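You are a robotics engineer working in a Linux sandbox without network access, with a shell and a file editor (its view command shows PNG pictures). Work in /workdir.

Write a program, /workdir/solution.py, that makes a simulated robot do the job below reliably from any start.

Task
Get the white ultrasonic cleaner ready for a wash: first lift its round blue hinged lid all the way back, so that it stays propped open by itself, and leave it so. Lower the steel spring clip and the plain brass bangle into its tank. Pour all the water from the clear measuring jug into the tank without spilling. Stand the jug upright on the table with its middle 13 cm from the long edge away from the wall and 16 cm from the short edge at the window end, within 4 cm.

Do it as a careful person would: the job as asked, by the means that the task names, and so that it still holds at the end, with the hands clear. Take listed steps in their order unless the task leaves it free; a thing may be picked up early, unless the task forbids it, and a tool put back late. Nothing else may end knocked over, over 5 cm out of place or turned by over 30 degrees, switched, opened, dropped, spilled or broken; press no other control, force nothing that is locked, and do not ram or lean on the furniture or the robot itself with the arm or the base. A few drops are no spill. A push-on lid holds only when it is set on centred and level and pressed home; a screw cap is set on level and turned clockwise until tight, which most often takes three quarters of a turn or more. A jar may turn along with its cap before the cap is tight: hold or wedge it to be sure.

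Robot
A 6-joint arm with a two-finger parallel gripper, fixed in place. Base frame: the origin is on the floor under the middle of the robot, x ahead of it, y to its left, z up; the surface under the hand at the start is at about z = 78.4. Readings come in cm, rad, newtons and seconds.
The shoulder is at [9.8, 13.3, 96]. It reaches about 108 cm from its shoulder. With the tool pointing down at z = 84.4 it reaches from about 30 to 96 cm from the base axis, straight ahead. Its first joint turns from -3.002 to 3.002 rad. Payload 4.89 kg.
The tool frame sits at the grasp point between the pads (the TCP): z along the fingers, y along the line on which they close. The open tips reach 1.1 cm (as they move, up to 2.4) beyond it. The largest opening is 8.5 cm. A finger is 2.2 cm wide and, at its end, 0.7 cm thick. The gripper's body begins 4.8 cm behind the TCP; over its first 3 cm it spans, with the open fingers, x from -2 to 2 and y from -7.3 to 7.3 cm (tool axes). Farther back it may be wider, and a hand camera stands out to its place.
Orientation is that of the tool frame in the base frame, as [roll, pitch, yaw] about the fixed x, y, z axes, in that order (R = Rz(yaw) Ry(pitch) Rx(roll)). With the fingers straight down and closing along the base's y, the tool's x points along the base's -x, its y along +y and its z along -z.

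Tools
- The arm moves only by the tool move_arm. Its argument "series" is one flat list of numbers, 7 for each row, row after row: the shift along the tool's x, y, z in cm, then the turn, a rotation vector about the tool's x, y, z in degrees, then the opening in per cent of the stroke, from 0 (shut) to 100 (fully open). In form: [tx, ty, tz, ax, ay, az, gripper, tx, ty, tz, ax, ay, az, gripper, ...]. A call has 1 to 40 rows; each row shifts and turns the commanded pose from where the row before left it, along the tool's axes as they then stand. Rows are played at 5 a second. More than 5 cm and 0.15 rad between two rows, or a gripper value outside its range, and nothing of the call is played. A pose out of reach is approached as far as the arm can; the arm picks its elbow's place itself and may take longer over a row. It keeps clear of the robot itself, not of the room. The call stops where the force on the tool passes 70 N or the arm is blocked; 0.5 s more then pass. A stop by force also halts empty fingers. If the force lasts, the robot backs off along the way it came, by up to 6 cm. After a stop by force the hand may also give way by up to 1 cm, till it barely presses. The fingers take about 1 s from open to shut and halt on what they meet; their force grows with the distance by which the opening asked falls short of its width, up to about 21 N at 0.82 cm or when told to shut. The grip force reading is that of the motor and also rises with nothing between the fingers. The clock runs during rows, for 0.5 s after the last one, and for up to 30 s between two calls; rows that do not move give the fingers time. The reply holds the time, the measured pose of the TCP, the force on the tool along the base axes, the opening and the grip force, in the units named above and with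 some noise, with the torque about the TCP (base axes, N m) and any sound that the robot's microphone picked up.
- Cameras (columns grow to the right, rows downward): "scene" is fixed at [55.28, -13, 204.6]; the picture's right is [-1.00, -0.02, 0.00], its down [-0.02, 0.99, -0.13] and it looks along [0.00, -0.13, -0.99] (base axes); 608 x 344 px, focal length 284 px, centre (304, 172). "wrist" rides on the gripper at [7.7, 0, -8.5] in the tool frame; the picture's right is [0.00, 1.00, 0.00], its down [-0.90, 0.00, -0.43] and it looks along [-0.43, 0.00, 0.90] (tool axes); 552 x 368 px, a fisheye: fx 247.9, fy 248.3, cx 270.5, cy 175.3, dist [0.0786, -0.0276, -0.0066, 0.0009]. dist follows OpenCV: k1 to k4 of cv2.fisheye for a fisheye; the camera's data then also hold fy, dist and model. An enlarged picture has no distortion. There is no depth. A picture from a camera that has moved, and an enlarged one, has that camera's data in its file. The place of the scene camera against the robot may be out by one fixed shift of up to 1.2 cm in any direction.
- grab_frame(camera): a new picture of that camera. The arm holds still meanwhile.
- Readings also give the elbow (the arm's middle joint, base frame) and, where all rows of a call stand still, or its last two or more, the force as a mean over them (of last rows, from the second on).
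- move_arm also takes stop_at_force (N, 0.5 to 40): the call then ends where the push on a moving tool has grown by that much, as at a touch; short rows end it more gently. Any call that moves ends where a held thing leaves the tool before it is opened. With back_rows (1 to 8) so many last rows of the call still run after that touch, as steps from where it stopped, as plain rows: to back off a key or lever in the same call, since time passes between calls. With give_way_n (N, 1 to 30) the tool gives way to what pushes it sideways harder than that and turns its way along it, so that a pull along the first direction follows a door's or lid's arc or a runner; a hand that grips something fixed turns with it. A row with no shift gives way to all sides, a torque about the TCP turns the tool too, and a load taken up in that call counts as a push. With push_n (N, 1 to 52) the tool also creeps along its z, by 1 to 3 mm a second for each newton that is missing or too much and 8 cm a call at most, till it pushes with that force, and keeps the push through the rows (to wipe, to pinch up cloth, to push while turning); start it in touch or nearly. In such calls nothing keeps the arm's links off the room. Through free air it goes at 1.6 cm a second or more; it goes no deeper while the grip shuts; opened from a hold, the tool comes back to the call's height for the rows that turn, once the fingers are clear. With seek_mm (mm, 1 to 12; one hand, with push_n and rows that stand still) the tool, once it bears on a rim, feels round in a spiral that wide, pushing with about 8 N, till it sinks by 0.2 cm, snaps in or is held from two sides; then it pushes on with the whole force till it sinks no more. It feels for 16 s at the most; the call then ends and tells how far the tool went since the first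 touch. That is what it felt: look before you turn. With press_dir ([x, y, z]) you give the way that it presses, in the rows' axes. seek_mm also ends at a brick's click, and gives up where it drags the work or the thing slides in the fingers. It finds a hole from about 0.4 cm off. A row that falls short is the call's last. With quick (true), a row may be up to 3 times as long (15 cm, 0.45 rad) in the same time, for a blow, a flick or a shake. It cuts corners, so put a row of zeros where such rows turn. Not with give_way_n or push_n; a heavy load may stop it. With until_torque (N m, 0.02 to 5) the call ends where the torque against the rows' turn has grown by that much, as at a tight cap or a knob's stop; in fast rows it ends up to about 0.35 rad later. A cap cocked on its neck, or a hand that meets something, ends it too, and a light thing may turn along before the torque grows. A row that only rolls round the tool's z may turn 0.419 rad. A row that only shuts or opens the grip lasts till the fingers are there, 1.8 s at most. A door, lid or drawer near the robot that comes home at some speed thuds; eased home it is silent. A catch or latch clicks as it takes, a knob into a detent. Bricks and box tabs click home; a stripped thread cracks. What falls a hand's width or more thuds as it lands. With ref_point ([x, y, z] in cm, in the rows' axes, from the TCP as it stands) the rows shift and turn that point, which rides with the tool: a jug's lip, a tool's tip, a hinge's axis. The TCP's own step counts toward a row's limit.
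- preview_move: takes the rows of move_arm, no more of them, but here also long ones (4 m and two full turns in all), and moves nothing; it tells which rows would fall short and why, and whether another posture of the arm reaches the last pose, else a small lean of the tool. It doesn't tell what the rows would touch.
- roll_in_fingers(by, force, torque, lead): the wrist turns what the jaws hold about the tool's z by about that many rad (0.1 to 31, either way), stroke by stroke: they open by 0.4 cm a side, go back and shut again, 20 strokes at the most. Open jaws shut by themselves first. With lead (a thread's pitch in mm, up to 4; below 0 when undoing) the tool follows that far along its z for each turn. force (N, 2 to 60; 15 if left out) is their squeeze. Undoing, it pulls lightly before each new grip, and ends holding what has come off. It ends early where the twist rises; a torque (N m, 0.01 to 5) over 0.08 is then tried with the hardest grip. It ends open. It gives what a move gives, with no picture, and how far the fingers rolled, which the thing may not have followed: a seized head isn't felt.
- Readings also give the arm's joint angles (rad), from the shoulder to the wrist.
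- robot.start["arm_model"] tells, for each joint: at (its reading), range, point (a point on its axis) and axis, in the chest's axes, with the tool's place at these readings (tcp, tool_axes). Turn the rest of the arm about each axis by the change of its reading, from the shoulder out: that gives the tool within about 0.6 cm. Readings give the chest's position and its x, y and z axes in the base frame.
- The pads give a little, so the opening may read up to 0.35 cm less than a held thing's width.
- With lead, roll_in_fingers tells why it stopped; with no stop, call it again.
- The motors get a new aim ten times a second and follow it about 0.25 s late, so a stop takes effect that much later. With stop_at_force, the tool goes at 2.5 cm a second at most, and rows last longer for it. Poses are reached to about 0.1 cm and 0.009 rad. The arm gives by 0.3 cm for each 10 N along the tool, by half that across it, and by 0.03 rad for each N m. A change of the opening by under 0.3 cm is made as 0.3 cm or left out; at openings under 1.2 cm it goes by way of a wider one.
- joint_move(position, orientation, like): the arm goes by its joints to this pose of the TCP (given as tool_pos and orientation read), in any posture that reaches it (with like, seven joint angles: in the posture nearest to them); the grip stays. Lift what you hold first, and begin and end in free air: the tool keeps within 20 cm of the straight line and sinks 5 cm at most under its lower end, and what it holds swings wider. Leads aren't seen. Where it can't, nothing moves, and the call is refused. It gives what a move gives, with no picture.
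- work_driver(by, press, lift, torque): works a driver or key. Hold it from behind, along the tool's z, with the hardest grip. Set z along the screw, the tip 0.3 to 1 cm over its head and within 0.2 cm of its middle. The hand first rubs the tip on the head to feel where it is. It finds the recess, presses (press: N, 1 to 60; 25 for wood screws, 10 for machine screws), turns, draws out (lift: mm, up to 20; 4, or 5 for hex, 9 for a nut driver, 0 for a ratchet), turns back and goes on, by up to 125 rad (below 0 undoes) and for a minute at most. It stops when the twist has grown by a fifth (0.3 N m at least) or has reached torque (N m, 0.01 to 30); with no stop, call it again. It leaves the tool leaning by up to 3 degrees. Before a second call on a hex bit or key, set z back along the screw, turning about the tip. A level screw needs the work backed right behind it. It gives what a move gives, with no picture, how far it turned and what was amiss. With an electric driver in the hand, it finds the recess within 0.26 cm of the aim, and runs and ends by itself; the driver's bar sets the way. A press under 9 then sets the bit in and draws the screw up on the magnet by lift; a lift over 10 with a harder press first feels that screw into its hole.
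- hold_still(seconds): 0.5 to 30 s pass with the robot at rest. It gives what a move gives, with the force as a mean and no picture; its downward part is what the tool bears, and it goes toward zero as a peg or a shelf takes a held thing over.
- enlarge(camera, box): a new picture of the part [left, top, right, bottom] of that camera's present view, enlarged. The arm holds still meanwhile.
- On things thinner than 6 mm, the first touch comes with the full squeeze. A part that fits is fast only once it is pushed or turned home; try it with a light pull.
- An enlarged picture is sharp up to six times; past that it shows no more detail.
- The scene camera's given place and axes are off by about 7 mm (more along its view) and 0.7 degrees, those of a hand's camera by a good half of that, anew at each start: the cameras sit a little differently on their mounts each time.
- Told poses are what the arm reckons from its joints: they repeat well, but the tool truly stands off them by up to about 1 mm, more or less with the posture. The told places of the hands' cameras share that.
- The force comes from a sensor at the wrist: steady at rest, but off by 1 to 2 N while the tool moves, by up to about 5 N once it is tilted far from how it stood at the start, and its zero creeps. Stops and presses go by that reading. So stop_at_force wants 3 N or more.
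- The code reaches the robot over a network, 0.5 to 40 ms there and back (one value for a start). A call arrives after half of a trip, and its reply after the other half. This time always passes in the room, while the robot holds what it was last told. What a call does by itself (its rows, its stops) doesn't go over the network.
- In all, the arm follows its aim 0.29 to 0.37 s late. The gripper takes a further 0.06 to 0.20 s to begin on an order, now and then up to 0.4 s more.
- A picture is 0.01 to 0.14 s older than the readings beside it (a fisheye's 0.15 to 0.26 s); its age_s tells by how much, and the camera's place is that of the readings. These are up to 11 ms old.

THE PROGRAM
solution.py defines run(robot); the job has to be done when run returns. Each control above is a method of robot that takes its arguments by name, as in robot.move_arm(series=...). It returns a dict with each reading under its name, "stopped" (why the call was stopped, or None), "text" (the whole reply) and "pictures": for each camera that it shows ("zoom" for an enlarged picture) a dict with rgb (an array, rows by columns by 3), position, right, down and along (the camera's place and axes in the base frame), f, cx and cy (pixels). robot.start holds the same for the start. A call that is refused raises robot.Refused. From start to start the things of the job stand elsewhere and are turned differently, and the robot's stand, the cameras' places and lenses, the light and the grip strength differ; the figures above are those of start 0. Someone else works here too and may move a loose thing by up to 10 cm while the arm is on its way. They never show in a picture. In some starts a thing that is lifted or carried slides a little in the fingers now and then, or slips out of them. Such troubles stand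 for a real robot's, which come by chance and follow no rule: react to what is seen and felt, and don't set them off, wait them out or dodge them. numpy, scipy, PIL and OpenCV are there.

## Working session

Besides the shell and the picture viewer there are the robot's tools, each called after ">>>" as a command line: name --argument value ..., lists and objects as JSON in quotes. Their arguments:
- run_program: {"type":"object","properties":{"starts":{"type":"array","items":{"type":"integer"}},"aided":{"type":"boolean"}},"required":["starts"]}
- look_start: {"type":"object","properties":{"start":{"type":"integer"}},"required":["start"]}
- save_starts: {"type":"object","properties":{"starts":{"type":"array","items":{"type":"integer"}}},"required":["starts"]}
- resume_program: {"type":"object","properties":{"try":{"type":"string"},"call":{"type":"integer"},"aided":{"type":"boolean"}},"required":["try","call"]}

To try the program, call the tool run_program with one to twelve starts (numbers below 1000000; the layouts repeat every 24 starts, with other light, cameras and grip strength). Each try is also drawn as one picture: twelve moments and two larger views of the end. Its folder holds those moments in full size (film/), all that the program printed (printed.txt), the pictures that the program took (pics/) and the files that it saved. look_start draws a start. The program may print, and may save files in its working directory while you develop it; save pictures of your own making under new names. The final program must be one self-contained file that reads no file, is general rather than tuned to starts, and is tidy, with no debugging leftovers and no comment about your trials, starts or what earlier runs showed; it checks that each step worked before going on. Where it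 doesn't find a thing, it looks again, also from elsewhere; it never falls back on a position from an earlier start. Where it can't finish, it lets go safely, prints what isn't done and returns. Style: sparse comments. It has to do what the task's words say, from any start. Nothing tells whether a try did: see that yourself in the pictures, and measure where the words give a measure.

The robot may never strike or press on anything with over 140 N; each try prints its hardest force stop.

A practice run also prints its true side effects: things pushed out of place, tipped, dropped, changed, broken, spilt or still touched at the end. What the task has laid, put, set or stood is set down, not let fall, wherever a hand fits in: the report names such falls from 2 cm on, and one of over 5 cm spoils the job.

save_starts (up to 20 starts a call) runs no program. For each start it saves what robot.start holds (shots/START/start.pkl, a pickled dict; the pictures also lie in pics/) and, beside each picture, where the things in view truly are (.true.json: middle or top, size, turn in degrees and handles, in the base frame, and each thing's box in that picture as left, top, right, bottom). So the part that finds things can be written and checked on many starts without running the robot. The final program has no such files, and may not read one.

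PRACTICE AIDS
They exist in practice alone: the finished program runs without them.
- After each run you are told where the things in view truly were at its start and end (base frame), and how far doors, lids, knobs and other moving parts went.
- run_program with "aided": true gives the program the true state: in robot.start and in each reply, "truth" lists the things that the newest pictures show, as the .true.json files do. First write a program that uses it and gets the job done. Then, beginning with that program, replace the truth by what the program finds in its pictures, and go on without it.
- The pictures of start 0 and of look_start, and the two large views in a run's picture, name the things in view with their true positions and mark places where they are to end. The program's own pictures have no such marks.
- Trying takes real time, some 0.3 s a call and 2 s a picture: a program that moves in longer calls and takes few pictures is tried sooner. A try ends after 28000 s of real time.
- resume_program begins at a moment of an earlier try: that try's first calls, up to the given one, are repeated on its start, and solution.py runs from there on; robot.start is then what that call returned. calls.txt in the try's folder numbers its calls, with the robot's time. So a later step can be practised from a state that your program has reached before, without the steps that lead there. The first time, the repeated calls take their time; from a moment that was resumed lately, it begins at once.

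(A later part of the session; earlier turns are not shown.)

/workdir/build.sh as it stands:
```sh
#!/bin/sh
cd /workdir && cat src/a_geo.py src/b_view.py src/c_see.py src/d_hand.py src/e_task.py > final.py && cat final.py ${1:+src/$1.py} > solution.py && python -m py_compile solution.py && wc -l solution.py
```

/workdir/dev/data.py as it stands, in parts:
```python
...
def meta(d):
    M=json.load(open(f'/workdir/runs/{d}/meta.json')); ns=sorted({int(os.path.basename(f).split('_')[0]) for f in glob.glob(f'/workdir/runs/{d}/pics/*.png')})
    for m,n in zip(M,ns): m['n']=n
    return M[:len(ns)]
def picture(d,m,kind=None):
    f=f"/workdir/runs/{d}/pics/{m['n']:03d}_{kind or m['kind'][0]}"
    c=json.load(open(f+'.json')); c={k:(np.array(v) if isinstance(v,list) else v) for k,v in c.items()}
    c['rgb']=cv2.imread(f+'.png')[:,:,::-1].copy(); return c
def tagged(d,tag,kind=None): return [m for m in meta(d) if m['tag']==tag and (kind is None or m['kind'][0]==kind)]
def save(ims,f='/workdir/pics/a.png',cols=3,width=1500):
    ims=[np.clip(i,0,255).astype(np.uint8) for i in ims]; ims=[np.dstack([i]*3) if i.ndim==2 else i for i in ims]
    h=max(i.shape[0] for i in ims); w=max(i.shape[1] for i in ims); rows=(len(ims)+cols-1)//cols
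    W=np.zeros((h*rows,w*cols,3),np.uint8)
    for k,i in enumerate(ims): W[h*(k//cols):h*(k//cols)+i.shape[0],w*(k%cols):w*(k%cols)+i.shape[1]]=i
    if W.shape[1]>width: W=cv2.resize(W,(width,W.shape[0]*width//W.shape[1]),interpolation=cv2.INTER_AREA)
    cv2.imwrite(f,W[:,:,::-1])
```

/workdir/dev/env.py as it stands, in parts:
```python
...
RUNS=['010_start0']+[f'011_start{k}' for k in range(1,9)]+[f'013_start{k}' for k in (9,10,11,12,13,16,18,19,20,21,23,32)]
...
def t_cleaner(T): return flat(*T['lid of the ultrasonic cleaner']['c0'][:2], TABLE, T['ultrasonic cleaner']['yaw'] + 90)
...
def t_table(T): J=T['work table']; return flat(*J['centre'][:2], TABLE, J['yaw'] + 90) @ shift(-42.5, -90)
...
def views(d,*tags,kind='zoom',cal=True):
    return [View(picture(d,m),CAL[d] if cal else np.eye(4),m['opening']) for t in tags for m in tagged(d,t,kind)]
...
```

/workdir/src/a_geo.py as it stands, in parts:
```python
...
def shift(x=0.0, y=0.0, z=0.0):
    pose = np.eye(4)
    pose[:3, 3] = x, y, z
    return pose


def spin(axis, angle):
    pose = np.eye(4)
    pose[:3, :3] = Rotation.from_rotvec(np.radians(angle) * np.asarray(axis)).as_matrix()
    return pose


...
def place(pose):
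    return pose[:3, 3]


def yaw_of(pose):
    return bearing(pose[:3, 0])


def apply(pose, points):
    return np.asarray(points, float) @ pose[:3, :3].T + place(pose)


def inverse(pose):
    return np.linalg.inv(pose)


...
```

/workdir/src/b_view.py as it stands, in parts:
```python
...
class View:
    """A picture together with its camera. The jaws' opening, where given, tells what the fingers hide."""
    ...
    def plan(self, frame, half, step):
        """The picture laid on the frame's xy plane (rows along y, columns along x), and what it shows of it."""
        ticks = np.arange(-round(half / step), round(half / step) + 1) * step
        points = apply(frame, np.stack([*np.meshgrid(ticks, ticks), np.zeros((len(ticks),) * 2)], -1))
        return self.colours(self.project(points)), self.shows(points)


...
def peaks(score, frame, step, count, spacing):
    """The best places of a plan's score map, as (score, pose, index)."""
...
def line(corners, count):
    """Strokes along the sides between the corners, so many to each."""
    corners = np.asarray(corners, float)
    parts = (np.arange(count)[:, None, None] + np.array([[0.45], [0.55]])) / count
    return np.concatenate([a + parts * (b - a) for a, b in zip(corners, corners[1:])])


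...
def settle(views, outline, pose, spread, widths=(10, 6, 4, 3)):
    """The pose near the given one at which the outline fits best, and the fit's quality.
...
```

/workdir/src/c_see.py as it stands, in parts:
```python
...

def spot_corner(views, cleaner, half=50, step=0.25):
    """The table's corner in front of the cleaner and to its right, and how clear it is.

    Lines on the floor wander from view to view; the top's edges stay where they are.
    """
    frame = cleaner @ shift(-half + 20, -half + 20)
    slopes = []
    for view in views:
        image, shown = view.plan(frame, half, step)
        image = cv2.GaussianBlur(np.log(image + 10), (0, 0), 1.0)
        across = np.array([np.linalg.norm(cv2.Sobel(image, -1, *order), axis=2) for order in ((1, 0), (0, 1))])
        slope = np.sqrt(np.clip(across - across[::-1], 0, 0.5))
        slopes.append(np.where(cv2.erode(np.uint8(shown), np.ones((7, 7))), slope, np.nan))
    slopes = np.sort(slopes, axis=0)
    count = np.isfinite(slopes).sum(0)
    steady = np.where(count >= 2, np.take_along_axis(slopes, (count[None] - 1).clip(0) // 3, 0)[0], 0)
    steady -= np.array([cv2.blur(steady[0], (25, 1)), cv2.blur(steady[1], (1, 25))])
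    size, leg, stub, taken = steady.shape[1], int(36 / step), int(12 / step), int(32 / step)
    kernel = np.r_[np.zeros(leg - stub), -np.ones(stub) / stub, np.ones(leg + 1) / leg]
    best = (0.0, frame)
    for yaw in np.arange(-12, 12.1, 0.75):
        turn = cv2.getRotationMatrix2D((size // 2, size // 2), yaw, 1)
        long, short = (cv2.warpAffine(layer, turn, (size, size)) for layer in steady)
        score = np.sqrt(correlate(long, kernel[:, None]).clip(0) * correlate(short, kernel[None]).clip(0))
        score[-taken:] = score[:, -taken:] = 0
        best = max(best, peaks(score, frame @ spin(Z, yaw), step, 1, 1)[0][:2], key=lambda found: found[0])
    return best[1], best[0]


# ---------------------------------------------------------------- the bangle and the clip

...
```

View /workdir/pics/a.png

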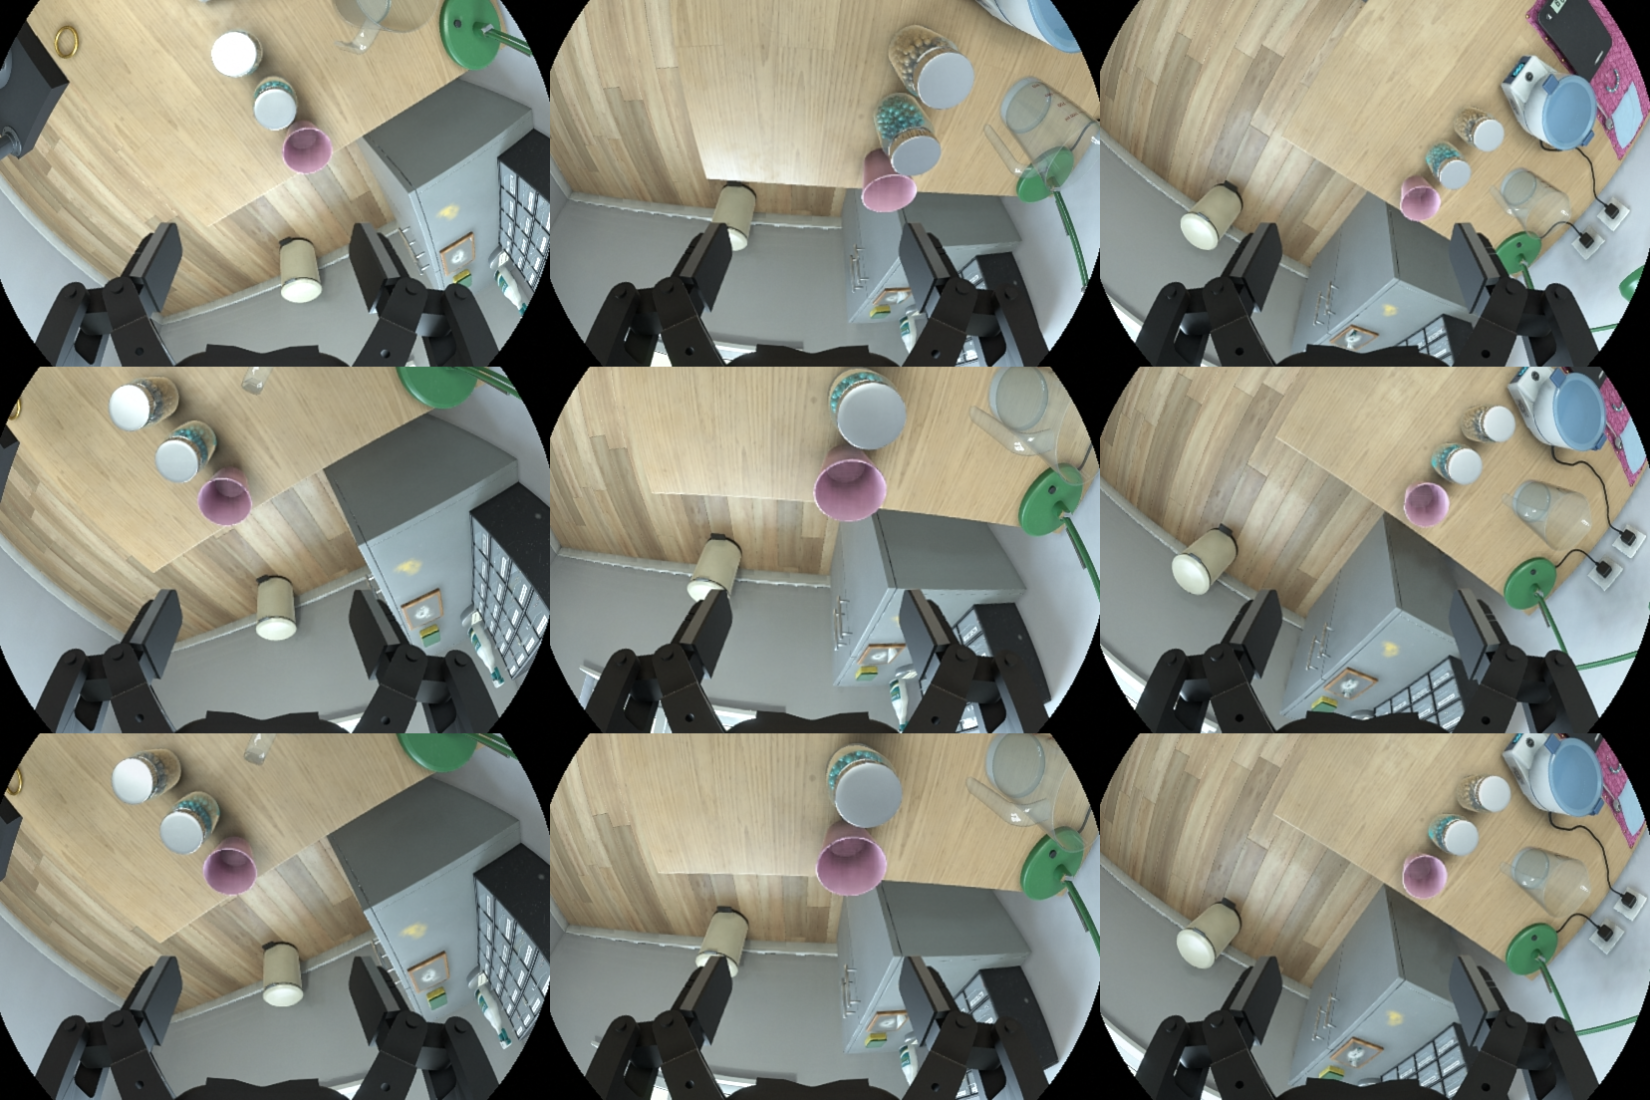

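```bash
cd /workdir && cat >> dev/env.py <<'EOF'
def nviews(d,*tags,kind='zoom'):
    return [View(picture(d,m),np.array(m['correction']) if m.get('correction') else np.eye(4),m['opening']) for t in tags for m in tagged(d,t,kind)]
EOF
cat > dev/c1.py <<'EOF'
exec(open('/workdir/dev/env.py').read())
ims=[]
for d in ('017_start8','017_start14'):
    V=nviews(d,'find_table',kind='wrist'); T=meta(d)[-1]['truth']; C=t_cleaner(T)
    frame=C@shift(-30,-30)
    P=[v.plan(frame,40,0.2) for v in V[:3]]
    for im,sh in P: ims.append((im*sh[...,None])[::-1])
    L=np.array([np.where(sh[...,None],np.log(im+10),np.nan) for im,sh in [v.plan(frame,40,0.2) for v in V[:6]]])
    ch=L[...,0]-L[...,2]
    g=L.mean(-1)
    def hp(a):
        m=np.isfinite(a); a0=np.nan_to_num(a); return a-cv2.GaussianBlur(a0,(0,0),8)/np.maximum(cv2.GaussianBlur(np.float32(m),(0,0),8),1e-3)
    H=np.array([hp(a) for a in g])
    s=np.nanmedian(np.abs(H-np.nanmedian(H,0)),0)
    ims.append(np.nan_to_num(s*8000)[::-1])
save(ims,cols=4,width=1650)
EOF
python dev/c1.py 2>/dev/null
```

```text
(no output)
```

View /workdir/pics/a.png

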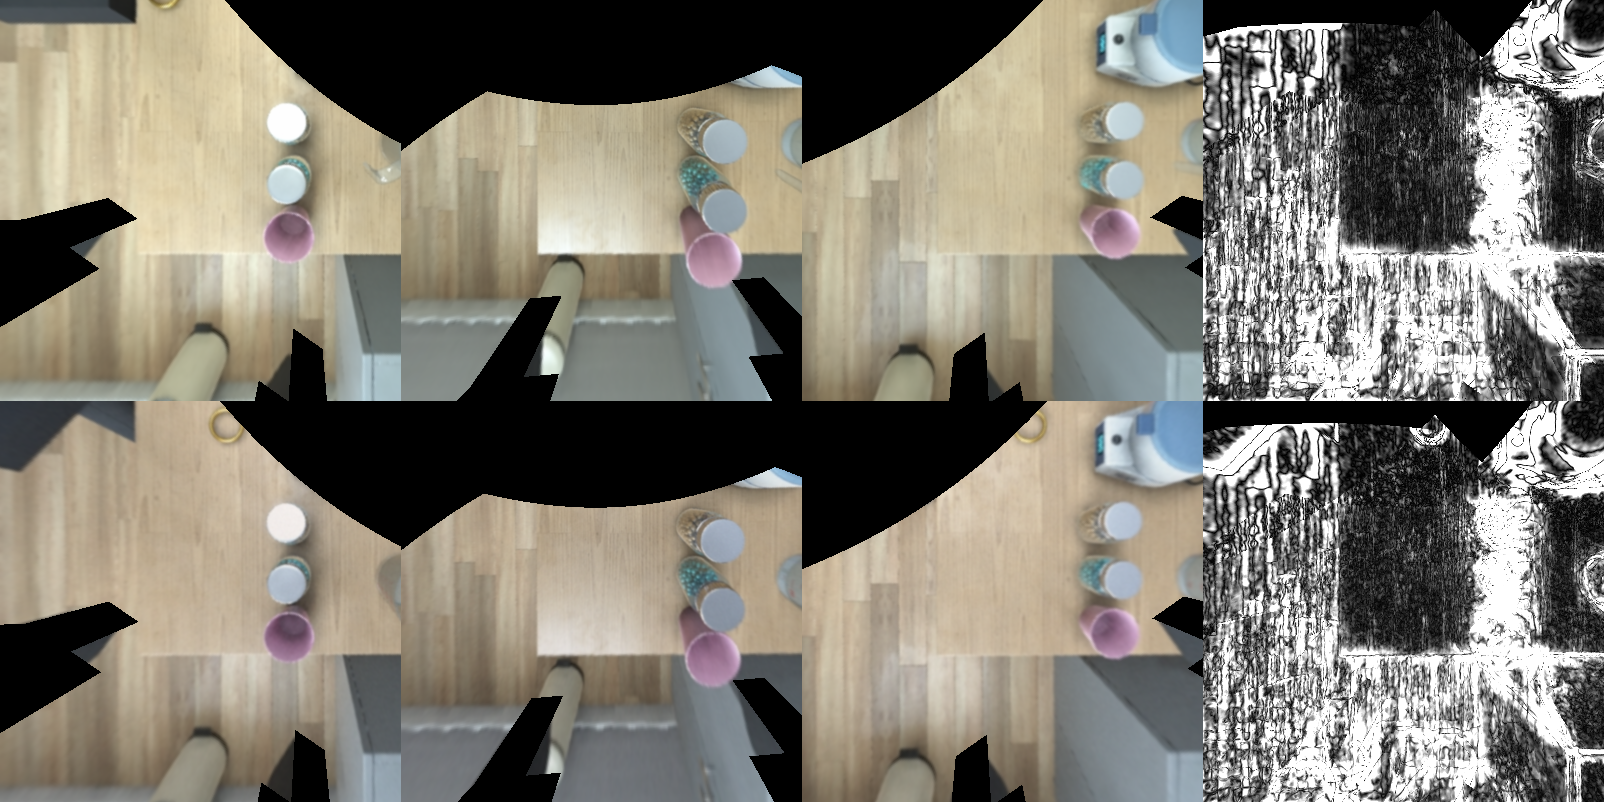

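```bash
cd /workdir && python - <<'EOF'
import re
s=open('src/c_see.py').read()
a=s.index('def spot_corner'); b=s.index('# ---------------------------------------------------------------- the bangle and the clip')
new='''TABLE_EDGES = line([[0, 28, 0], [0, 0, 0], [28, 0, 0]], 40)


def unrest(views, frame, half, step):
    """How much the views differ on the frame's plane, from 0 to 1: the table's top stays put, the floor wanders."""
    grains = []
    for view in views:
        image, shown = view.plan(frame, half, step)
        grey = np.log(image + 10).mean(-1)
        grain = grey - cv2.GaussianBlur(grey, (0, 0), 1.2 / step)
        grains.append(np.ma.array(grain, mask=cv2.erode(np.uint8(shown), np.ones((9, 9))) == 0))
    gaps = np.ma.array([abs(a - b) for a, b in itertools.combinations(grains, 2)])
    return np.minimum(gaps / 0.03, 1).mean(0).filled(0.5)


def spot_corner(views, near, half=55, step=0.25):
    """The corner of the table's top that opens toward the given frame's x and y, and how clear it is."""
    layer, size = np.float32(unrest(views, near, half, step)), 2 * round(half / step) + 1
    leg, band = int(20 / step), int(6 / step)

    def mean(layer, x, y, width, height):
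        return cv2.warpAffine(cv2.blur(layer, (width, height), anchor=(0, 0)), np.float32([[1, 0, -x], [0, 1, -y]]),
                              (size, size), borderValue=0.5)

    best = (-1.0, near)
    for yaw in np.arange(-12, 12.1, 1.5):
        turned = cv2.warpAffine(layer, cv2.getRotationMatrix2D((size // 2, size // 2), yaw, 1), (size, size), borderValue=0.5)
        long = mean(turned, -band, 0, band, leg) - mean(turned, 0, 0, band, leg)
        short = mean(turned, 0, -band, leg, band) - mean(turned, 0, 0, leg, band)
        score = np.minimum(long, short) + (long + short) / 2
        best = max(best, peaks(score / 2, near @ spin(Z, yaw), step, 1, 1)[0][:2], key=lambda found: found[0])
    corner, _ = settle(views, TABLE_EDGES, best[1], [0.7, 0.7, 0, 0, 0, 2], (7, 5, 3))
    return corner, best[0]


'''
open('src/c_see.py','w').write(s[:a]+new+s[b:])
EOF
cat > dev/c2.py <<'EOF'
exec(open('/workdir/dev/env.py').read())
ims=[]
def test(d,V,T):
    C=t_cleaner(T); t0=time.time()
    near=C@shift(-35,-35)
    c,q=spot_corner(V,near); e=inverse(t_table(T))@c
    print(d,len(V),place(e)[:2],round(yaw_of(e),1),round(q,2),round(time.time()-t0,1))
    ims.append(unrest(V,near,55,0.25)[::-1]*255)
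for d in ('017_start8','017_start14'):
    V=nviews(d,'find_table',kind='wrist'); T=meta(d)[-1]['truth']
    for sel in (V[:3],V[3:6],V[:6]): test(d,sel,T)
for d in RUNS:
    V=views(d,'lid0','survey0','survey1','survey2','bangle_hi','jug0',kind='wrist'); test(d,V,meta(d)[3]['truth'] if 'work table' in meta(d)[3]['truth'] else meta(d)[-1]['truth'])
save(ims[:12],cols=4,width=1650)
EOF
python dev/c2.py
```

```text
017_start8 3 [ 46.53 -19.4 ] -1.1 0.44 0.3
017_start8 3 [40.77  0.34] -0.6 0.44 0.3
017_start8 6 [0.08 0.22] -0.1 0.44 0.5
017_start14 3 [0.37 0.24] 0.6 0.43 0.2
017_start14 3 [ 0.01 -0.02] 0.3 0.41 0.2
017_start14 6 [0.05 0.2 ] -0.1 0.42 0.4
010_start0 7 [ 0.01 -0.1 ] 0.2 0.5 0.5
011_start1 6 [0.02 0.17] -0.2 0.47 0.4
011_start2 6 [0.  0.2] -0.0 0.54 0.4
011_start3 6 [ 46.98 -49.  ] -2.2 0.36 0.4
011_start4 6 [ 0.03 -0.07] 0.1 0.59 0.4
011_start5 6 [2.88 0.3 ] 0.3 0.53 0.4
011_start6 7 [ 1.54 -0.26] 0.5 0.45 0.5
011_start7 6 [38.71  0.05] 1.0 0.36 0.4
011_start8 9 [1.39 0.74] -1.9 0.55 0.7
013_start9 5 [0.03 0.28] -0.3 0.43 0.3
013_start10 7 [0.07 0.08] 0.1 0.49 0.5
013_start11 6 [-0.02  0.04] 0.4 0.44 0.4
013_start12 6 [ 2.72 -0.02] 1.1 0.41 0.4
013_start13 6 [38.75  0.14] 1.1 0.5 0.4
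013_start16 6 [ 2.64 -0.03] 0.6 0.39 0.4
013_start18 7 [0.1  0.05] 0.0 0.5 0.5
013_start19 6 [0.04 0.03] 0.3 0.47 0.5
013_start20 6 [1.5  0.02] -0.2 0.49 0.4
013_start21 7 [ 0.14 -0.15] 0.7 0.47 0.5
013_start23 7 [ 0.13 -0.05] 0.3 0.52 0.5
013_start32 6 [-0.04 -0.03] 0.2 0.54 0.4
```

View /workdir/pics/a.png

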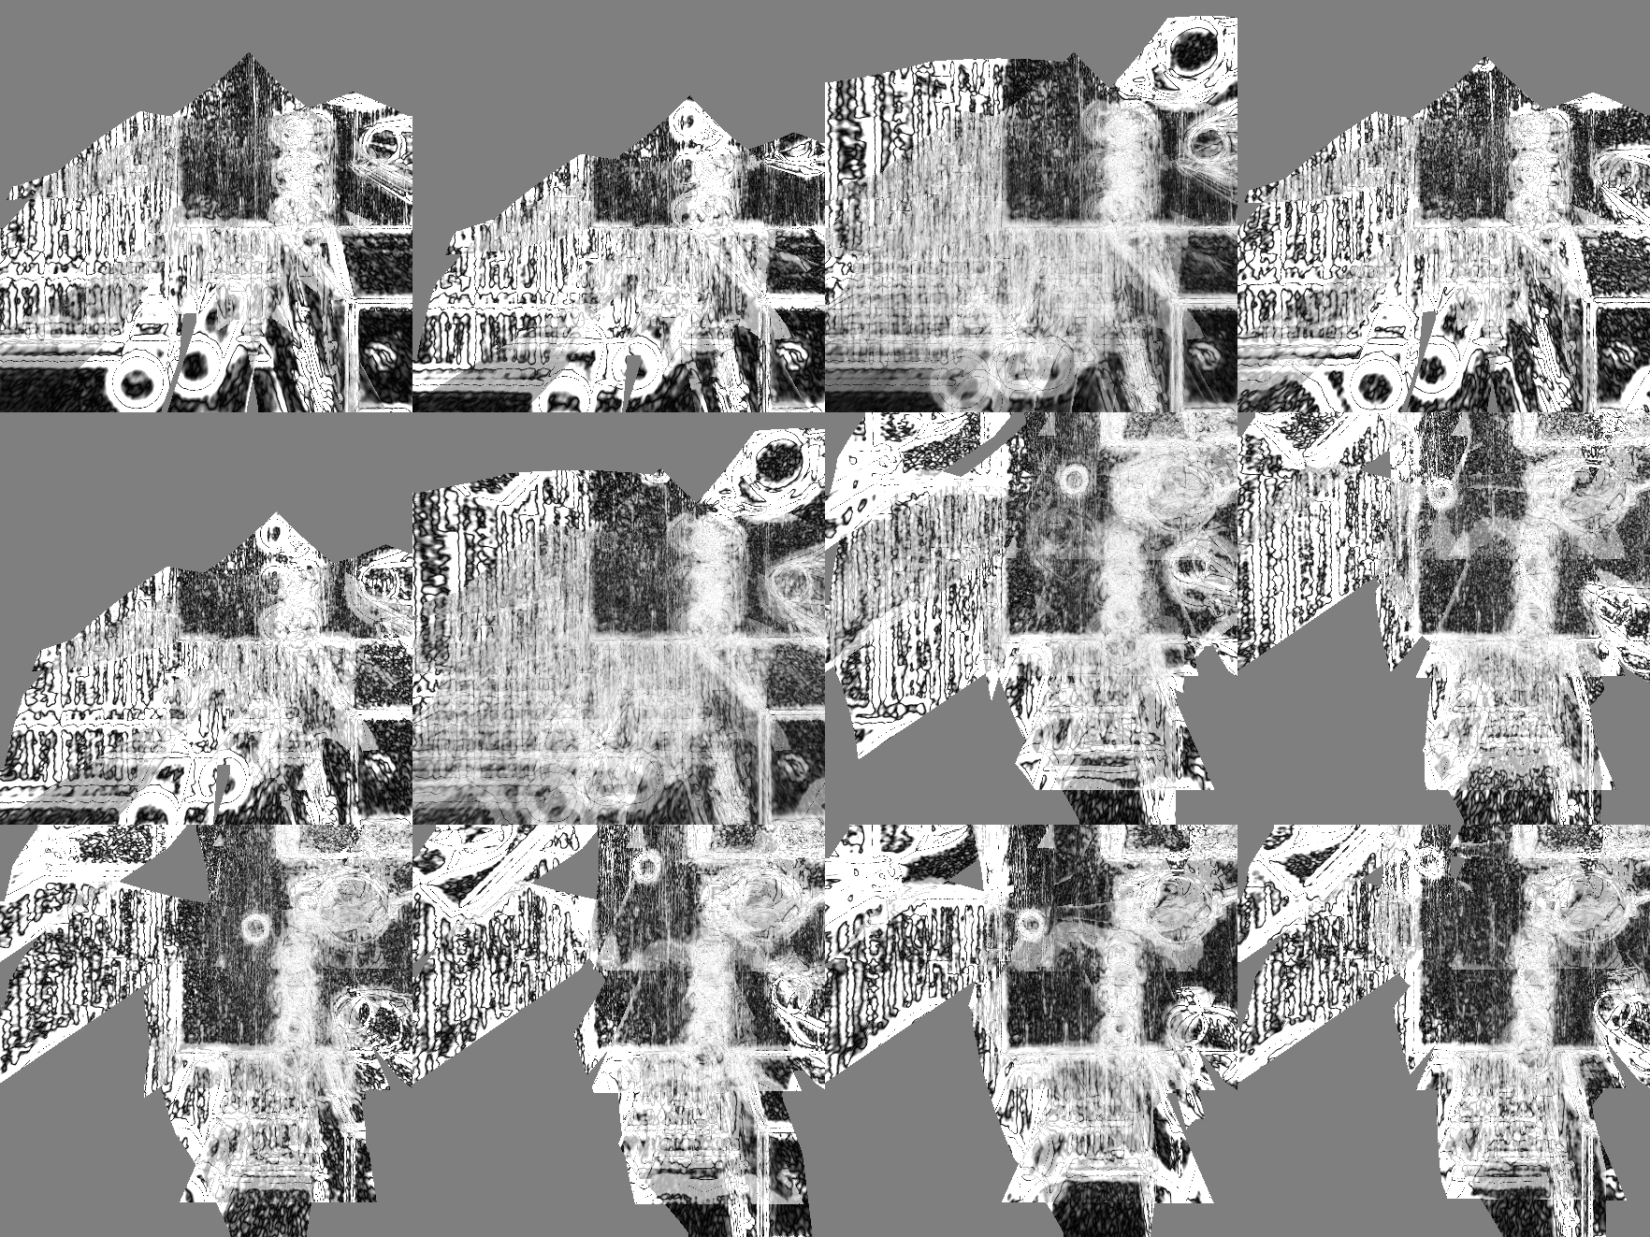

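```bash
cd /workdir && python - <<'EOF'
s=open('src/c_see.py').read()
a=s.index('def unrest'); b=s.index('# ---------------------------------------------------------------- the bangle and the clip')
new='''def unrest(views, frame, half, step):
    """How much the views differ on the frame's plane, from 0 to 1: the table's top stays put, the floor wanders."""
    plans = [view.plan(frame, half, step) for view in views]
    total, count = 0.5, 1.0
    for (a, a_shown), (b, b_shown) in itertools.combinations(plans, 2):
        ratio = np.uint8(np.clip(128 + 170 * np.log((a + 10) / (b + 10)).mean(-1), 0, 255))
        gap = cv2.absdiff(ratio, cv2.medianBlur(ratio, 2 * int(3 / step) + 1))
        total, count = total + np.minimum(gap / 6, 1) * (a_shown & b_shown), count + (a_shown & b_shown)
    return np.float32(total / count)


def spot_corner(views, cleaner, half=50, step=0.25):
    """The corner of the table's top in front of the cleaner and to its right, and how clear it is."""
    frame = cleaner @ shift(15 - half, 15 - half)
    layer = unrest(views, frame, half, step)
    size, leg, band, taken = len(layer), int(20 / step), int(5 / step), int(30 / step)

    def mean(layer, x, y, width, height):
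        return cv2.warpAffine(cv2.blur(layer, (width, height), anchor=(0, 0)), np.float32([[1, 0, -x], [0, 1, -y]]),
                              (size, size), borderValue=0.5)

    best = (-1.0, frame)
    for yaw in np.arange(-12, 12.1, 1.5):
        turn = cv2.getRotationMatrix2D((size // 2, size // 2), yaw, 1)
        turned = cv2.warpAffine(layer, turn, (size, size), borderValue=0.5)
        long = mean(turned, -band, 0, band, leg) - mean(turned, 0, 0, band, leg)
        short = mean(turned, 0, -band, leg, band) - mean(turned, 0, 0, leg, band)
        score = np.sqrt(long.clip(0) * short.clip(0))
        score[-taken:] = score[:, -taken:] = 0
        best = max(best, peaks(score, frame @ spin(Z, yaw), step, 1, 1)[0][:2], key=lambda found: found[0])
    LAST[:] = [best[1]]
    return settle(views, TABLE_EDGES, best[1], [0.5, 0.5, 0, 0, 0, 2], (6, 4, 3))[0], best[0]


'''
open('src/c_see.py','w').write(s[:a]+new+s[b:])
EOF
cat > dev/c2.py <<'EOF'
exec(open('/workdir/dev/env.py').read())
ims=[]; LAST=[]
def test(d,V,T):
    C=t_cleaner(T); t0=time.time()
    near=C@shift(-35,-35)
    c,q=spot_corner(V,C); e=inverse(t_table(T))@c; e0=inverse(t_table(T))@LAST[0]
    print(d,len(V),place(e)[:2],round(yaw_of(e),1),round(q,2),'coarse',place(e0)[:2],round(yaw_of(e0),1),round(time.time()-t0,1))
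    ims.append(unrest(V,near,50,0.25)[::-1]*255)
for d in ('017_start8','017_start14'):
    V=nviews(d,'find_table',kind='wrist'); T=meta(d)[-1]['truth']
    for sel in (V[:3],V[3:6],V[:6]): test(d,sel,T)
for d in RUNS:
    V=views(d,'lid0','survey0','survey1','survey2','bangle_hi','jug0',kind='wrist'); test(d,V,meta(d)[3]['truth'] if 'work table' in meta(d)[3]['truth'] else meta(d)[-1]['truth'])
save(ims[:8],cols=4,width=1650)
EOF
python dev/c2.py
```

```text
017_start8 3 [0.09 0.33] -0.1 0.26 coarse [0.05 2.45] -1.5 0.3
017_start8 3 [0.08 0.12] -0.1 0.34 coarse [0.4 1. ] 0.0 0.3
017_start8 6 [0.09 0.18] 0.0 0.4 coarse [0.4 1.5] 0.0 0.4
017_start14 3 [0.17 0.26] 0.1 0.27 coarse [1.1  1.82] 1.5 0.2
017_start14 3 [-0.01  0.01] 0.1 0.3 coarse [0.24 1.25] -0.0 0.2
017_start14 6 [0.03 0.19] -0.2 0.38 coarse [0.14 1.95] -1.5 0.4
010_start0 7 [-0.02 -0.12] 0.3 0.36 coarse [0.15 1.  ] 0.0 0.5
011_start1 6 [-0.    0.18] -0.2 0.34 coarse [0.67 0.82] -0.0 0.4
011_start2 6 [0.   0.16] 0.0 0.34 coarse [0.15 0.75] 0.0 0.4
011_start3 6 [ 16.03 -41.22] -6.7 0.25 coarse [ 16.64 -40.72] -7.5 0.4
011_start4 6 [ 0.02 -0.19] 0.4 0.39 coarse [0.53 0.81] 1.5 0.4
011_start5 6 [-0.29  0.64] -1.2 0.29 coarse [-0.99  3.57] -10.5 0.4
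011_start6 7 [ 0.26 -0.28] 0.6 0.34 coarse [0.35 2.  ] -0.0 0.5
011_start7 6 [ 0.21 -0.22] 0.9 0.23 coarse [ 2.54 -0.41] 9.0 0.4
011_start8 9 [0.96 1.18] -3.1 0.26 coarse [0.9  3.04] -4.5 0.6
013_start9 5 [0.05 0.19] -0.0 0.33 coarse [0.85 1.25] -0.0 0.4
013_start10 7 [0.06 0.04] 0.1 0.4 coarse [1.15 0.5 ] 0.0 0.5
013_start11 6 [ 0.64 -0.52] 3.4 0.23 coarse [ 3.37 -0.58] 12.0 0.4
013_start12 6 [0.03 0.39] -0.3 0.24 coarse [-0.1   3.01] -7.5 0.4
013_start13 6 [0.11 0.16] 0.1 0.32 coarse [1.1 1.5] -0.0 0.4
013_start16 6 [-0.09  0.09] 0.1 0.22 coarse [-0.6   3.08] -7.5 0.5
013_start18 7 [-0.02  0.06] -0.0 0.39 coarse [1.15 1.25] 0.0 0.5
013_start19 6 [-0.01  0.03] 0.2 0.25 coarse [-0.02  1.2 ] -1.5 0.4
013_start20 6 [ 0.09 -0.02] 0.1 0.2 coarse [1.48 0.98] 4.5 0.5
013_start21 7 [ 0.03 -0.1 ] 0.3 0.33 coarse [-0.61  1.19] -3.0 0.5
013_start23 7 [ 0.13 -0.09] 0.4 0.44 coarse [0.85 1.  ] -0.0 0.5
013_start32 6 [-0.06 -0.07] 0.2 0.31 coarse [-0.1  1. ] 0.0 0.4
```

View /workdir/pics/a.png

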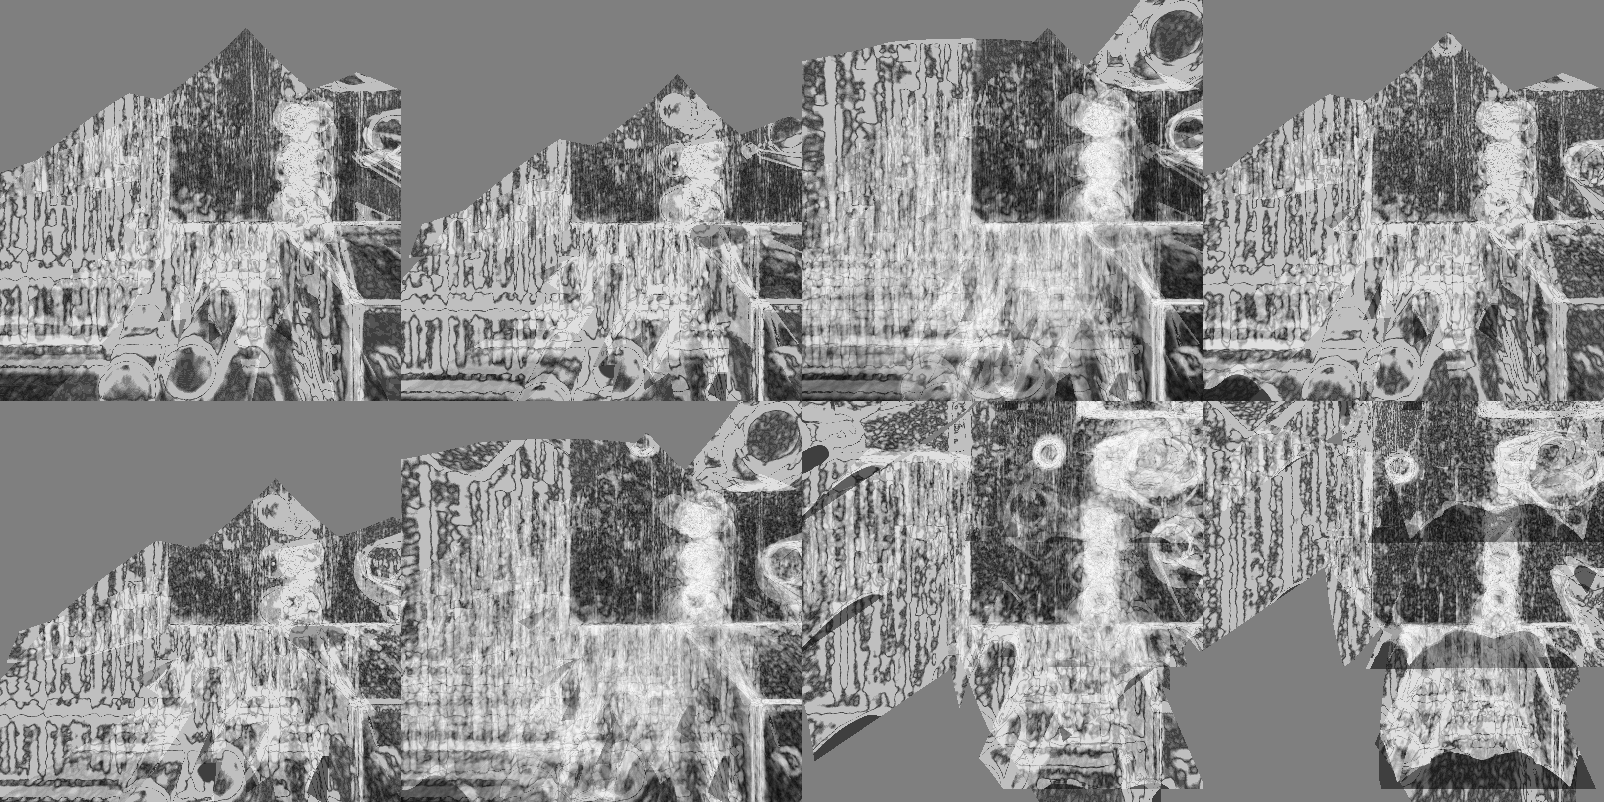

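```bash
cd /workdir && cat src/aided_task.py | sed -n 100,242p; python - <<'EOF'
exec(open('/workdir/dev/env.py').read())
T=meta('017_start8')[-1]['truth']; F=t_table(T)
for k,t in T.items(): print(k, apply(inverse(F),t['centre']).round(1), t.get('size'), t.get('yaw'), t.get('foot_top_z'))
EOF
```

```text
        return [base @ spin(Z, a) @ downward(BANGLE_RADIUS, 0, FINGERTIP, 90 * s) for a, s in
                [(90, 1), (60, 1), (120, 1), (30, 1), (0, 1), (-30, 1), (-60, 1)]]

    def put_in(self, name):
        hand = self.hand; truth = self.t_clip if name == 'clip' else self.t_bangle
        for attempt in range(5):
            thing = truth()
            grasp = next((g for g in self.small_grasps(name, thing) if hand.allows([g, shift(z=14) @ g])), None)
            if grasp is None: raise Failed('no grasp')
            hand.set_grip(55 if name == 'clip' else 35)
            self.go(shift(z=14) @ grasp); TAG(name + '_hi'); hand.glance(); hand.look(place(thing), 8)
            if apart(truth(), thing) > 0.5: LOG('MOVED at hi'); continue
            hand.follow([shift(z=4) @ grasp]); TAG(name + '_lo'); hand.look(place(thing), 6)
            if apart(truth(), thing) > 0.5: LOG('MOVED at lo'); continue
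            hand.follow([shift(z=1.5) @ grasp])
            met = hand.feel(shift(z=-1) @ grasp); LOG('touch', met, hand.pose[2, 3] - grasp[2, 3])
            hand.follow([shift(z=0.3) @ hand.pose])
            LOG(name, 'grip', hand.set_grip(0))
            held = inverse(hand.pose) @ thing
            ok = hand.follow([shift(z=3) @ hand.pose], step=1.5); LOG('lift', ok, hand.opening)
            ok = ok and hand.follow([at_height(hand.pose, TABLE + 17)], step=3)
            TAG(name + '_held'); hand.look(apply(hand.pose, [1, 0, 2]), 6)
            if not ok or hand.opening < 0.5: LOG('LOST at lift'); hand.set_grip(60); hand.travel(at_height(hand.pose, TABLE + 25)); TAG(name + '_lost'); hand.glance(); continue
            if name == 'clip': over = self.cleaner @ downward(1.7, -0.5, 17, 180)
            else: over = self.cleaner @ downward(0.6, 2.1, 17, 180)
            x, y, _ = place(inverse(self.cleaner) @ hand.pose)
            ok = True
            if x > -1: ok = self.go(self.cleaner @ downward(-1, np.clip(y, -20, 20), 17, 180), height=TABLE + 17)
            ok = ok and self.go(over, height=TABLE + 17)
            TAG(name + '_over'); hand.look(apply(self.cleaner, [0, 0, 10.7]), 9)
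            if not ok or hand.opening < 0.5: LOG('LOST in carry'); hand.set_grip(60); hand.travel(at_height(hand.pose, TABLE + 35)); TAG(name + '_lost'); hand.glance(); continue
            hand.follow([at_height(over, TABLE + 14)])
            met = hand.feel(at_height(over, TABLE + TANK_FLOOR + FINGERTIP - 0.6)); LOG('tank touch', met, hand.pose[2, 3], hand.opening)
            hand.follow([shift(z=0.15) @ hand.pose])
            hand.set_grip(42 if name == 'clip' else 25)
            hand.follow([over], step=2.5)
            self.see_tank(name + '_in')
            T = self.robot.T['spring clip' if name == 'clip' else 'brass bangle']
            if np.linalg.norm(np.array(T['centre'][:2]) - place(self.cleaner)[:2]) < 5 and T['centre'][2] < 88: return
            LOG('NOT IN')
        raise Failed(name)

    def jug_carry(self, jug, goal, grasp, via=()):
        stops = [jug, shift(z=JUG_LIFT) @ jug, *via, at_height(goal, TABLE + JUG_LIFT)]
        swing = wrap(yaw_of(goal) - yaw_of(jug))
        best = (-1.0, None)
        for way in (swing, swing - np.sign(swing) * 360):
            path = upright_path(stops, way)
            tools = [p @ grasp for p in path]
            s = slack(tools + [goal @ grasp])
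            if s > 0 and self.hand.clearance(tools) > 1.0 and self.hand.clearance(path[5:], JUG_BALLS) > 1.0:
                return s, path
        return best

    def plan_pour(self, jug):
        best = (0.15, None)
        for lean, heading in itertools.product((28, 20), (-90, -100)):
            grasp = rim_grasp(-90, lean, -1)
            s = slack([pouring(self.cleaner, heading, t) @ grasp for t in range(0, 111, 10)])
            y = place(inverse(self.cleaner) @ jug)[1]
            via = [self.cleaner @ shift(-8, np.clip(y, -20, 20), JUG_LIFT)]
            s2, path = self.jug_carry(jug, pouring(self.cleaner, heading, 0), grasp, via)
            if min(s, s2, 0.3) > best[0]: best = (min(s, s2, 0.3), (grasp, heading, path))
        return best[1]

    def plan_stage(self, jug):
        spot = self.table @ flat(14, 30, 0, -90)
        best = (-9, None)
        for angle, lean, side in itertools.product((-130, -110, -90, -65, 65, 90, 110, 130), (0, -15, 15, -30, 30), (1, -1)):
            grasp = rim_grasp(angle, lean, side)
            if slack([jug @ grasp, shift(z=JUG_LIFT) @ jug @ grasp]) <= 0: continue
            for turn in (0, -35, 35):
                s, path = self.jug_carry(jug, spot @ spin(Z, turn), grasp)
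                score = min(s, 0.4) - abs(lean) / 300 - abs(abs(angle) - 90) / 400 - abs(turn) / 500
                if path and score > best[0]: best = (score, (grasp, path)); LOGV = (angle, lean, side, turn, s)
        LOG('stage plan', LOGV)
        return best[1]

    def see_jug(self, jug, tag):
        hand = self.hand; hand.set_grip(100)
        mid = apply(jug, [0, 0, 9]); home = outward(mid) + 180
        for k, (yaw, lean) in enumerate([(0, -10), (-45, 10), (45, 10)]):
            for more in range(0, 40, 5):
                pose = viewpoint(mid, 36, home + yaw, lean + more)
                if slack([pose]) > 0.05: break
            self.go(pose); TAG('%s%d' % (tag, k))
            if k == 0: hand.glance()
            hand.look(mid, 14)

    def take_jug(self, jug, grasp):
        hand = self.hand; hand.set_grip(55)
        pose = jug @ grasp
        self.go(shift(z=7) @ pose); TAG('jug_pre'); hand.glance()
        if apart(self.t_jug(), jug) > 0.8: LOG('MOVED at jug pre'); return False
        met = hand.feel(pose); f0 = hand.rest(1.0)
        LOG('jug grip', met, hand.set_grip(0)); TAG('jug_shut'); hand.glance()
        ok = hand.follow([shift(z=2) @ pose], step=0.7); f1 = hand.rest(1.0)
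        LOG('jug lift', ok, hand.opening, f0['text'][-200:] if False else '', np.array(f1['mean force']) - f0['mean force'], np.array(f1['torque']) - f0['torque'])
        TAG('jug_held'); hand.glance()
        if not ok or hand.opening < 0.3: LOG('LOST jug'); hand.set_grip(55); hand.follow([shift(z=8) @ pose]); return False
        return True

    def set_jug(self, goal, grasp):
        hand = self.hand
        hand.follow([shift(z=2.5) @ goal @ grasp], step=2.5); TAG('jug_down'); hand.glance(); f0 = hand.rest(1.0)
        met = hand.feel(shift(z=-1) @ goal @ grasp, 3.5); LOG('jug down', met, hand.pose[2, 3] - (goal @ grasp)[2, 3])
        hand.set_grip(50); hand.follow([shift(z=7) @ hand.pose], step=2.5); f1 = hand.rest(1.0)
        LOG('weight', np.array(f1['mean force']) - f0['mean force'])

    def do_jug(self):
        hand = self.hand
        for attempt in range(6):
            self.see_jug(self.t_jug(), 'jug')
            jug = self.t_jug()
            plan = self.plan_pour(jug); LOG('direct', plan is not None)
            if plan is None:
                grasp, path = self.plan_stage(jug)
                if not self.take_jug(jug, grasp): continue
                ok = hand.follow([p @ grasp for p in path[1:]], step=3.2, turn=6); LOG('carried', ok); TAG('jug_carried'); hand.glance()
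                self.set_jug(at_height(path[-1], TABLE), grasp)
                continue
            grasp, heading, path = plan
            if not self.take_jug(jug, grasp): continue
            ok = hand.follow([p @ grasp for p in path[1:]], step=3.2, turn=6); LOG('carried', ok); TAG('pour0'); hand.glance()
            for tilts in (np.arange(3, 46, 3), np.arange(46, 76, 0.75), np.arange(76, 95, 0.75), np.arange(95, 117, 2)):
                ok = hand.follow([pouring(self.cleaner, heading, t) @ grasp for t in tilts]); r = hand.rest(0.5); LOG('tilt', tilts[-1], ok, r['mean force'], r['torque']); TAG('pour%d' % tilts[-1]); hand.glance()
            hand.rest(2)
            hand.follow([pouring(self.cleaner, heading, t) @ grasp for t in np.arange(110, -1, -5)]); TAG('poured'); hand.glance()
            goal = self.table @ flat(JUG_GOAL[0], JUG_GOAL[1] - 0.7, 0, -90)
            start = pouring(self.cleaner, heading, 0)
            path = upright_path([start, self.cleaner @ shift(-14, 10, JUG_LIFT), shift(z=JUG_LIFT) @ goal], wrap(yaw_of(goal) - yaw_of(start)))
            ok = hand.follow([p @ grasp for p in path[1:]], step=3.2, turn=6); LOG('carried', ok)
            self.set_jug(goal, grasp)
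            self.see_jug(goal, 'end')
            return

def run(robot):
    job = Job(Spy(robot))
    try:
        job.find_cleaner(); job.survey(); job.open_lid(); job.see_tank('tank'); job.put_in('clip'); job.put_in('bangle'); job.do_jug()
    except Failed as e:
        LOG('!! FAILED', e)
    job.robot.close()
lid of the ultrasonic cleaner [52.8 41.  19.2] None None None
ultrasonic cleaner [41.6 41.   5.3] [15.2, 20.4, 10.7] -90.0 [78.0, 88.7]
brass bangle [ 5.8 52.6  0.4] [7.0, 6.7, 0.8] 6.0 [78.0, 78.8]
water jug [52.1 21.9  7.2] [17.3, 12.0, 14.5] -151.0 [78.0, 92.5]
work table [ 42.5  90.  -39. ] [180.0, 85.0, 78.0] -90.0 [0.0, 78.0]
lid [31.5 16.5  9.4] [6.1, 6.1, 1.5] -90.0 [86.6, 88.1]
jar of wooden beads [31.5 26.   4.9] [7.2, 7.2, 9.8] -90.0 [78.0, 87.8]
bead scale [39.  61.5  1.3] [17.0, 22.0, 1.8] -90.0 [78.4, 80.2]
jar of turquoise glass beads [31.5 16.5  4.9] [7.2, 7.2, 9.8] -90.0 [78.0, 87.8]
start key of the ultrasonic cleaner [33.3 41.   5.1] None None None
bead spoon [61.  54.   1.1] [14.0, 2.9, 1.4] 0.0 [78.4, 79.8]
ultrasonic cleaner cord [67.1 39.   0.8] None None None
half strung turquoise bangle [57.6 63.   0.8] [6.5, 6.3, 0.8] -90.0 [78.4, 79.2]
banded hank of black cord [47.2 79.6  1.4] [1.8, 7.0, 1.5] -90.0 [78.6, 80.1]
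polishing cloth [73.2 63.   0.5] None None None
weighing cup [31.5  7.   3.8] [8.4, 8.2, 7.5] -90.0 [78.0, 85.5]
desk lamp [73.9 18.  22.8] [17.0, 37.4, 45.6] 179.0 [78.0, 123.6]
bead scale tare button [30.4 56.   2.3] None None None
desk lamp switch [69.1 10.9  2.2] None None None
ultrasonic cleaner plug [85.8 38.   8. ] [3.6, 4.0, 4.3] -90.0 [84.0, 88.0]
desk lamp plug [85.8 26.   8. ] [3.6, 4.0, 4.3] -90.0 [84.0, 88.0]
desk lamp cord [80.1 22.8  1. ] None None None
copper brown leather cord [49.2 85.4  3.6] None None None
tied coil of black cord [49.2 85.1  2.1] [4.4, 3.5, 2.9] -90.0 [78.6, 81.5]
spool of purple and white waxed thread [41.1 84.4  2.5] [9.1, 3.8, 3.8] -90.0 [78.6, 82.5]
jaw of the spring clip [42.5 40.4  5.7] None None None
blue lid of the bead box [60.8 90.5  0.8] [24.1, 17.6, 0.7] -90.0 [78.4, 79.1]
spring clip [43.3 40.7  4.8] [8.2, 6.3, 0.6] -78.0 [82.4, 83.2]
short piece of tan leather cord [49.2 85.5  3.7] None None None
spool of black waxed thread [45.1 92.2  2.4] [9.1, 3.5, 3.5] -90.0 [78.6, 82.1]
blue tape measure [46.7 99.6  1.3] None None None
spool of rust brown waxed thread [41.1 94.5  2.5] [9.2, 3.8, 3.8] -90.0 [78.6, 82.4]
bead box [43.  90.   2.5] [24.0, 17.0, 4.2] -90.0 [78.4, 82.6]
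rubber stamp [ 59.  115.    4.3] [6.2, 3.2, 7.8] -90.0 [78.4, 86.2]
order card [ 49.5 115.5   0.4] [12.7, 7.6, 0.0] -90.0 [78.4, 78.4]
ink pad [ 67.9 116.    1. ] [11.0, 7.2, 1.2] -90.0 [78.4, 79.6]
wide silver ring [ 42.5 110.    0.7] [2.9, 2.8, 0.6] -90.0 [78.4, 79.0]
lid of the ink pad [ 75.5 116.    1.2] None None None
trinket dish [ 35.  115.    1.6] [11.0, 11.0, 2.4] -90.0 [78.4, 80.8]
start key of the UV lamp [ 36.5 132.5   8.9] None None None
UV resin lamp [ 39.5 136.5   4.4] [15.6, 12.0, 8.9] -90.0 [78.0, 86.9]
mould of teal resin gel [ 55.  137.    0.8] [5.2, 5.2, 1.6] -90.0 [78.0, 79.6]
plate of the turning stand [ 72.  140.    3.3] None None None
peacock blue pearl [37.5 89.8  1.2] [0.6, 0.5, 0.4] 70.0 [78.9, 79.4]
pale pink glass bead [37.8 79.5  1.8] [1.0, 1.0, 1.0] 21.0 [79.2, 80.4]
silver flower link [ 37.2 100.6   0.8] [2.0, 1.4, 0.1] -42.0 [78.6, 79.1]
```

```bash
cd /workdir && python - <<'EOF'
s=open('src/c_see.py').read()
s=s.replace('''    LAST[:] = [best[1]]
    return settle(views, TABLE_EDGES, best[1], [0.5, 0.5, 0, 0, 0, 2], (6, 4, 3))[0], best[0]
''','''    corner, quality = settle(views, TABLE_EDGES, best[1], [0.5, 0.5, 0, 0, 0, 3], (10, 6, 4, 3))
    return corner, min(best[0], quality)
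''')
open('src/c_see.py','w').write(s)
EOF
cat > dev/c2.py <<'EOF'
exec(open('/workdir/dev/env.py').read())
_s=settle; Q=[]
def settle(*a,**k):
    r=_s(*a,**k); Q[:]=[r[1]]; return r
def test(d,V,T):
    C=t_cleaner(T); t0=time.time()
    c,q=spot_corner(V,C); e=inverse(t_table(T))@c
    print(d,len(V),place(e)[:2],round(yaw_of(e),1),round(q,2),'edge',round(Q[0],2),round(time.time()-t0,1))
for d in ('017_start8','017_start14'):
    V=nviews(d,'find_table',kind='wrist'); T=meta(d)[-1]['truth']
    for sel in (V[:3],V[3:6],V[:6]): test(d,sel,T)
for d in RUNS[:10]:
    V=views(d,'lid0','survey0','survey1','survey2','bangle_hi','jug0',kind='wrist'); test(d,V,meta(d)[3]['truth'] if 'work table' in meta(d)[3]['truth'] else meta(d)[-1]['truth'])
EOF
python dev/c2.py
```

```text
017_start8 3 [0.09 0.28] -0.0 0.26 edge 0.66 0.2
017_start8 3 [0.04 0.1 ] 0.0 0.34 edge 0.68 0.2
017_start8 6 [0.1  0.15] 0.1 0.4 edge 0.67 0.4
017_start14 3 [0.13 0.27] -0.0 0.27 edge 0.68 0.2
017_start14 3 [ 0.02 -0.04] 0.2 0.3 edge 0.64 0.2
017_start14 6 [0.07 0.13] -0.0 0.38 edge 0.65 0.4
010_start0 7 [-0.03 -0.15] 0.4 0.36 edge 0.71 0.6
011_start1 6 [0.04 0.03] 0.3 0.34 edge 0.79 0.4
011_start2 6 [0.01 0.17] 0.0 0.34 edge 0.76 0.4
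011_start3 6 [ 15.94 -41.23] -6.8 0.19 edge 0.19 0.5
011_start4 6 [ 0.02 -0.2 ] 0.5 0.39 edge 0.76 0.4
011_start5 6 [-0.13  0.38] -0.1 0.29 edge 0.79 0.4
011_start6 7 [ 0.25 -0.34] 0.6 0.34 edge 0.73 0.5
011_start7 6 [ 0.18 -0.14] 0.6 0.23 edge 0.74 0.4
011_start8 9 [0.02 1.86] -5.2 0.26 edge 0.45 0.7
013_start9 5 [0.04 0.13] 0.3 0.33 edge 0.82 0.4
```

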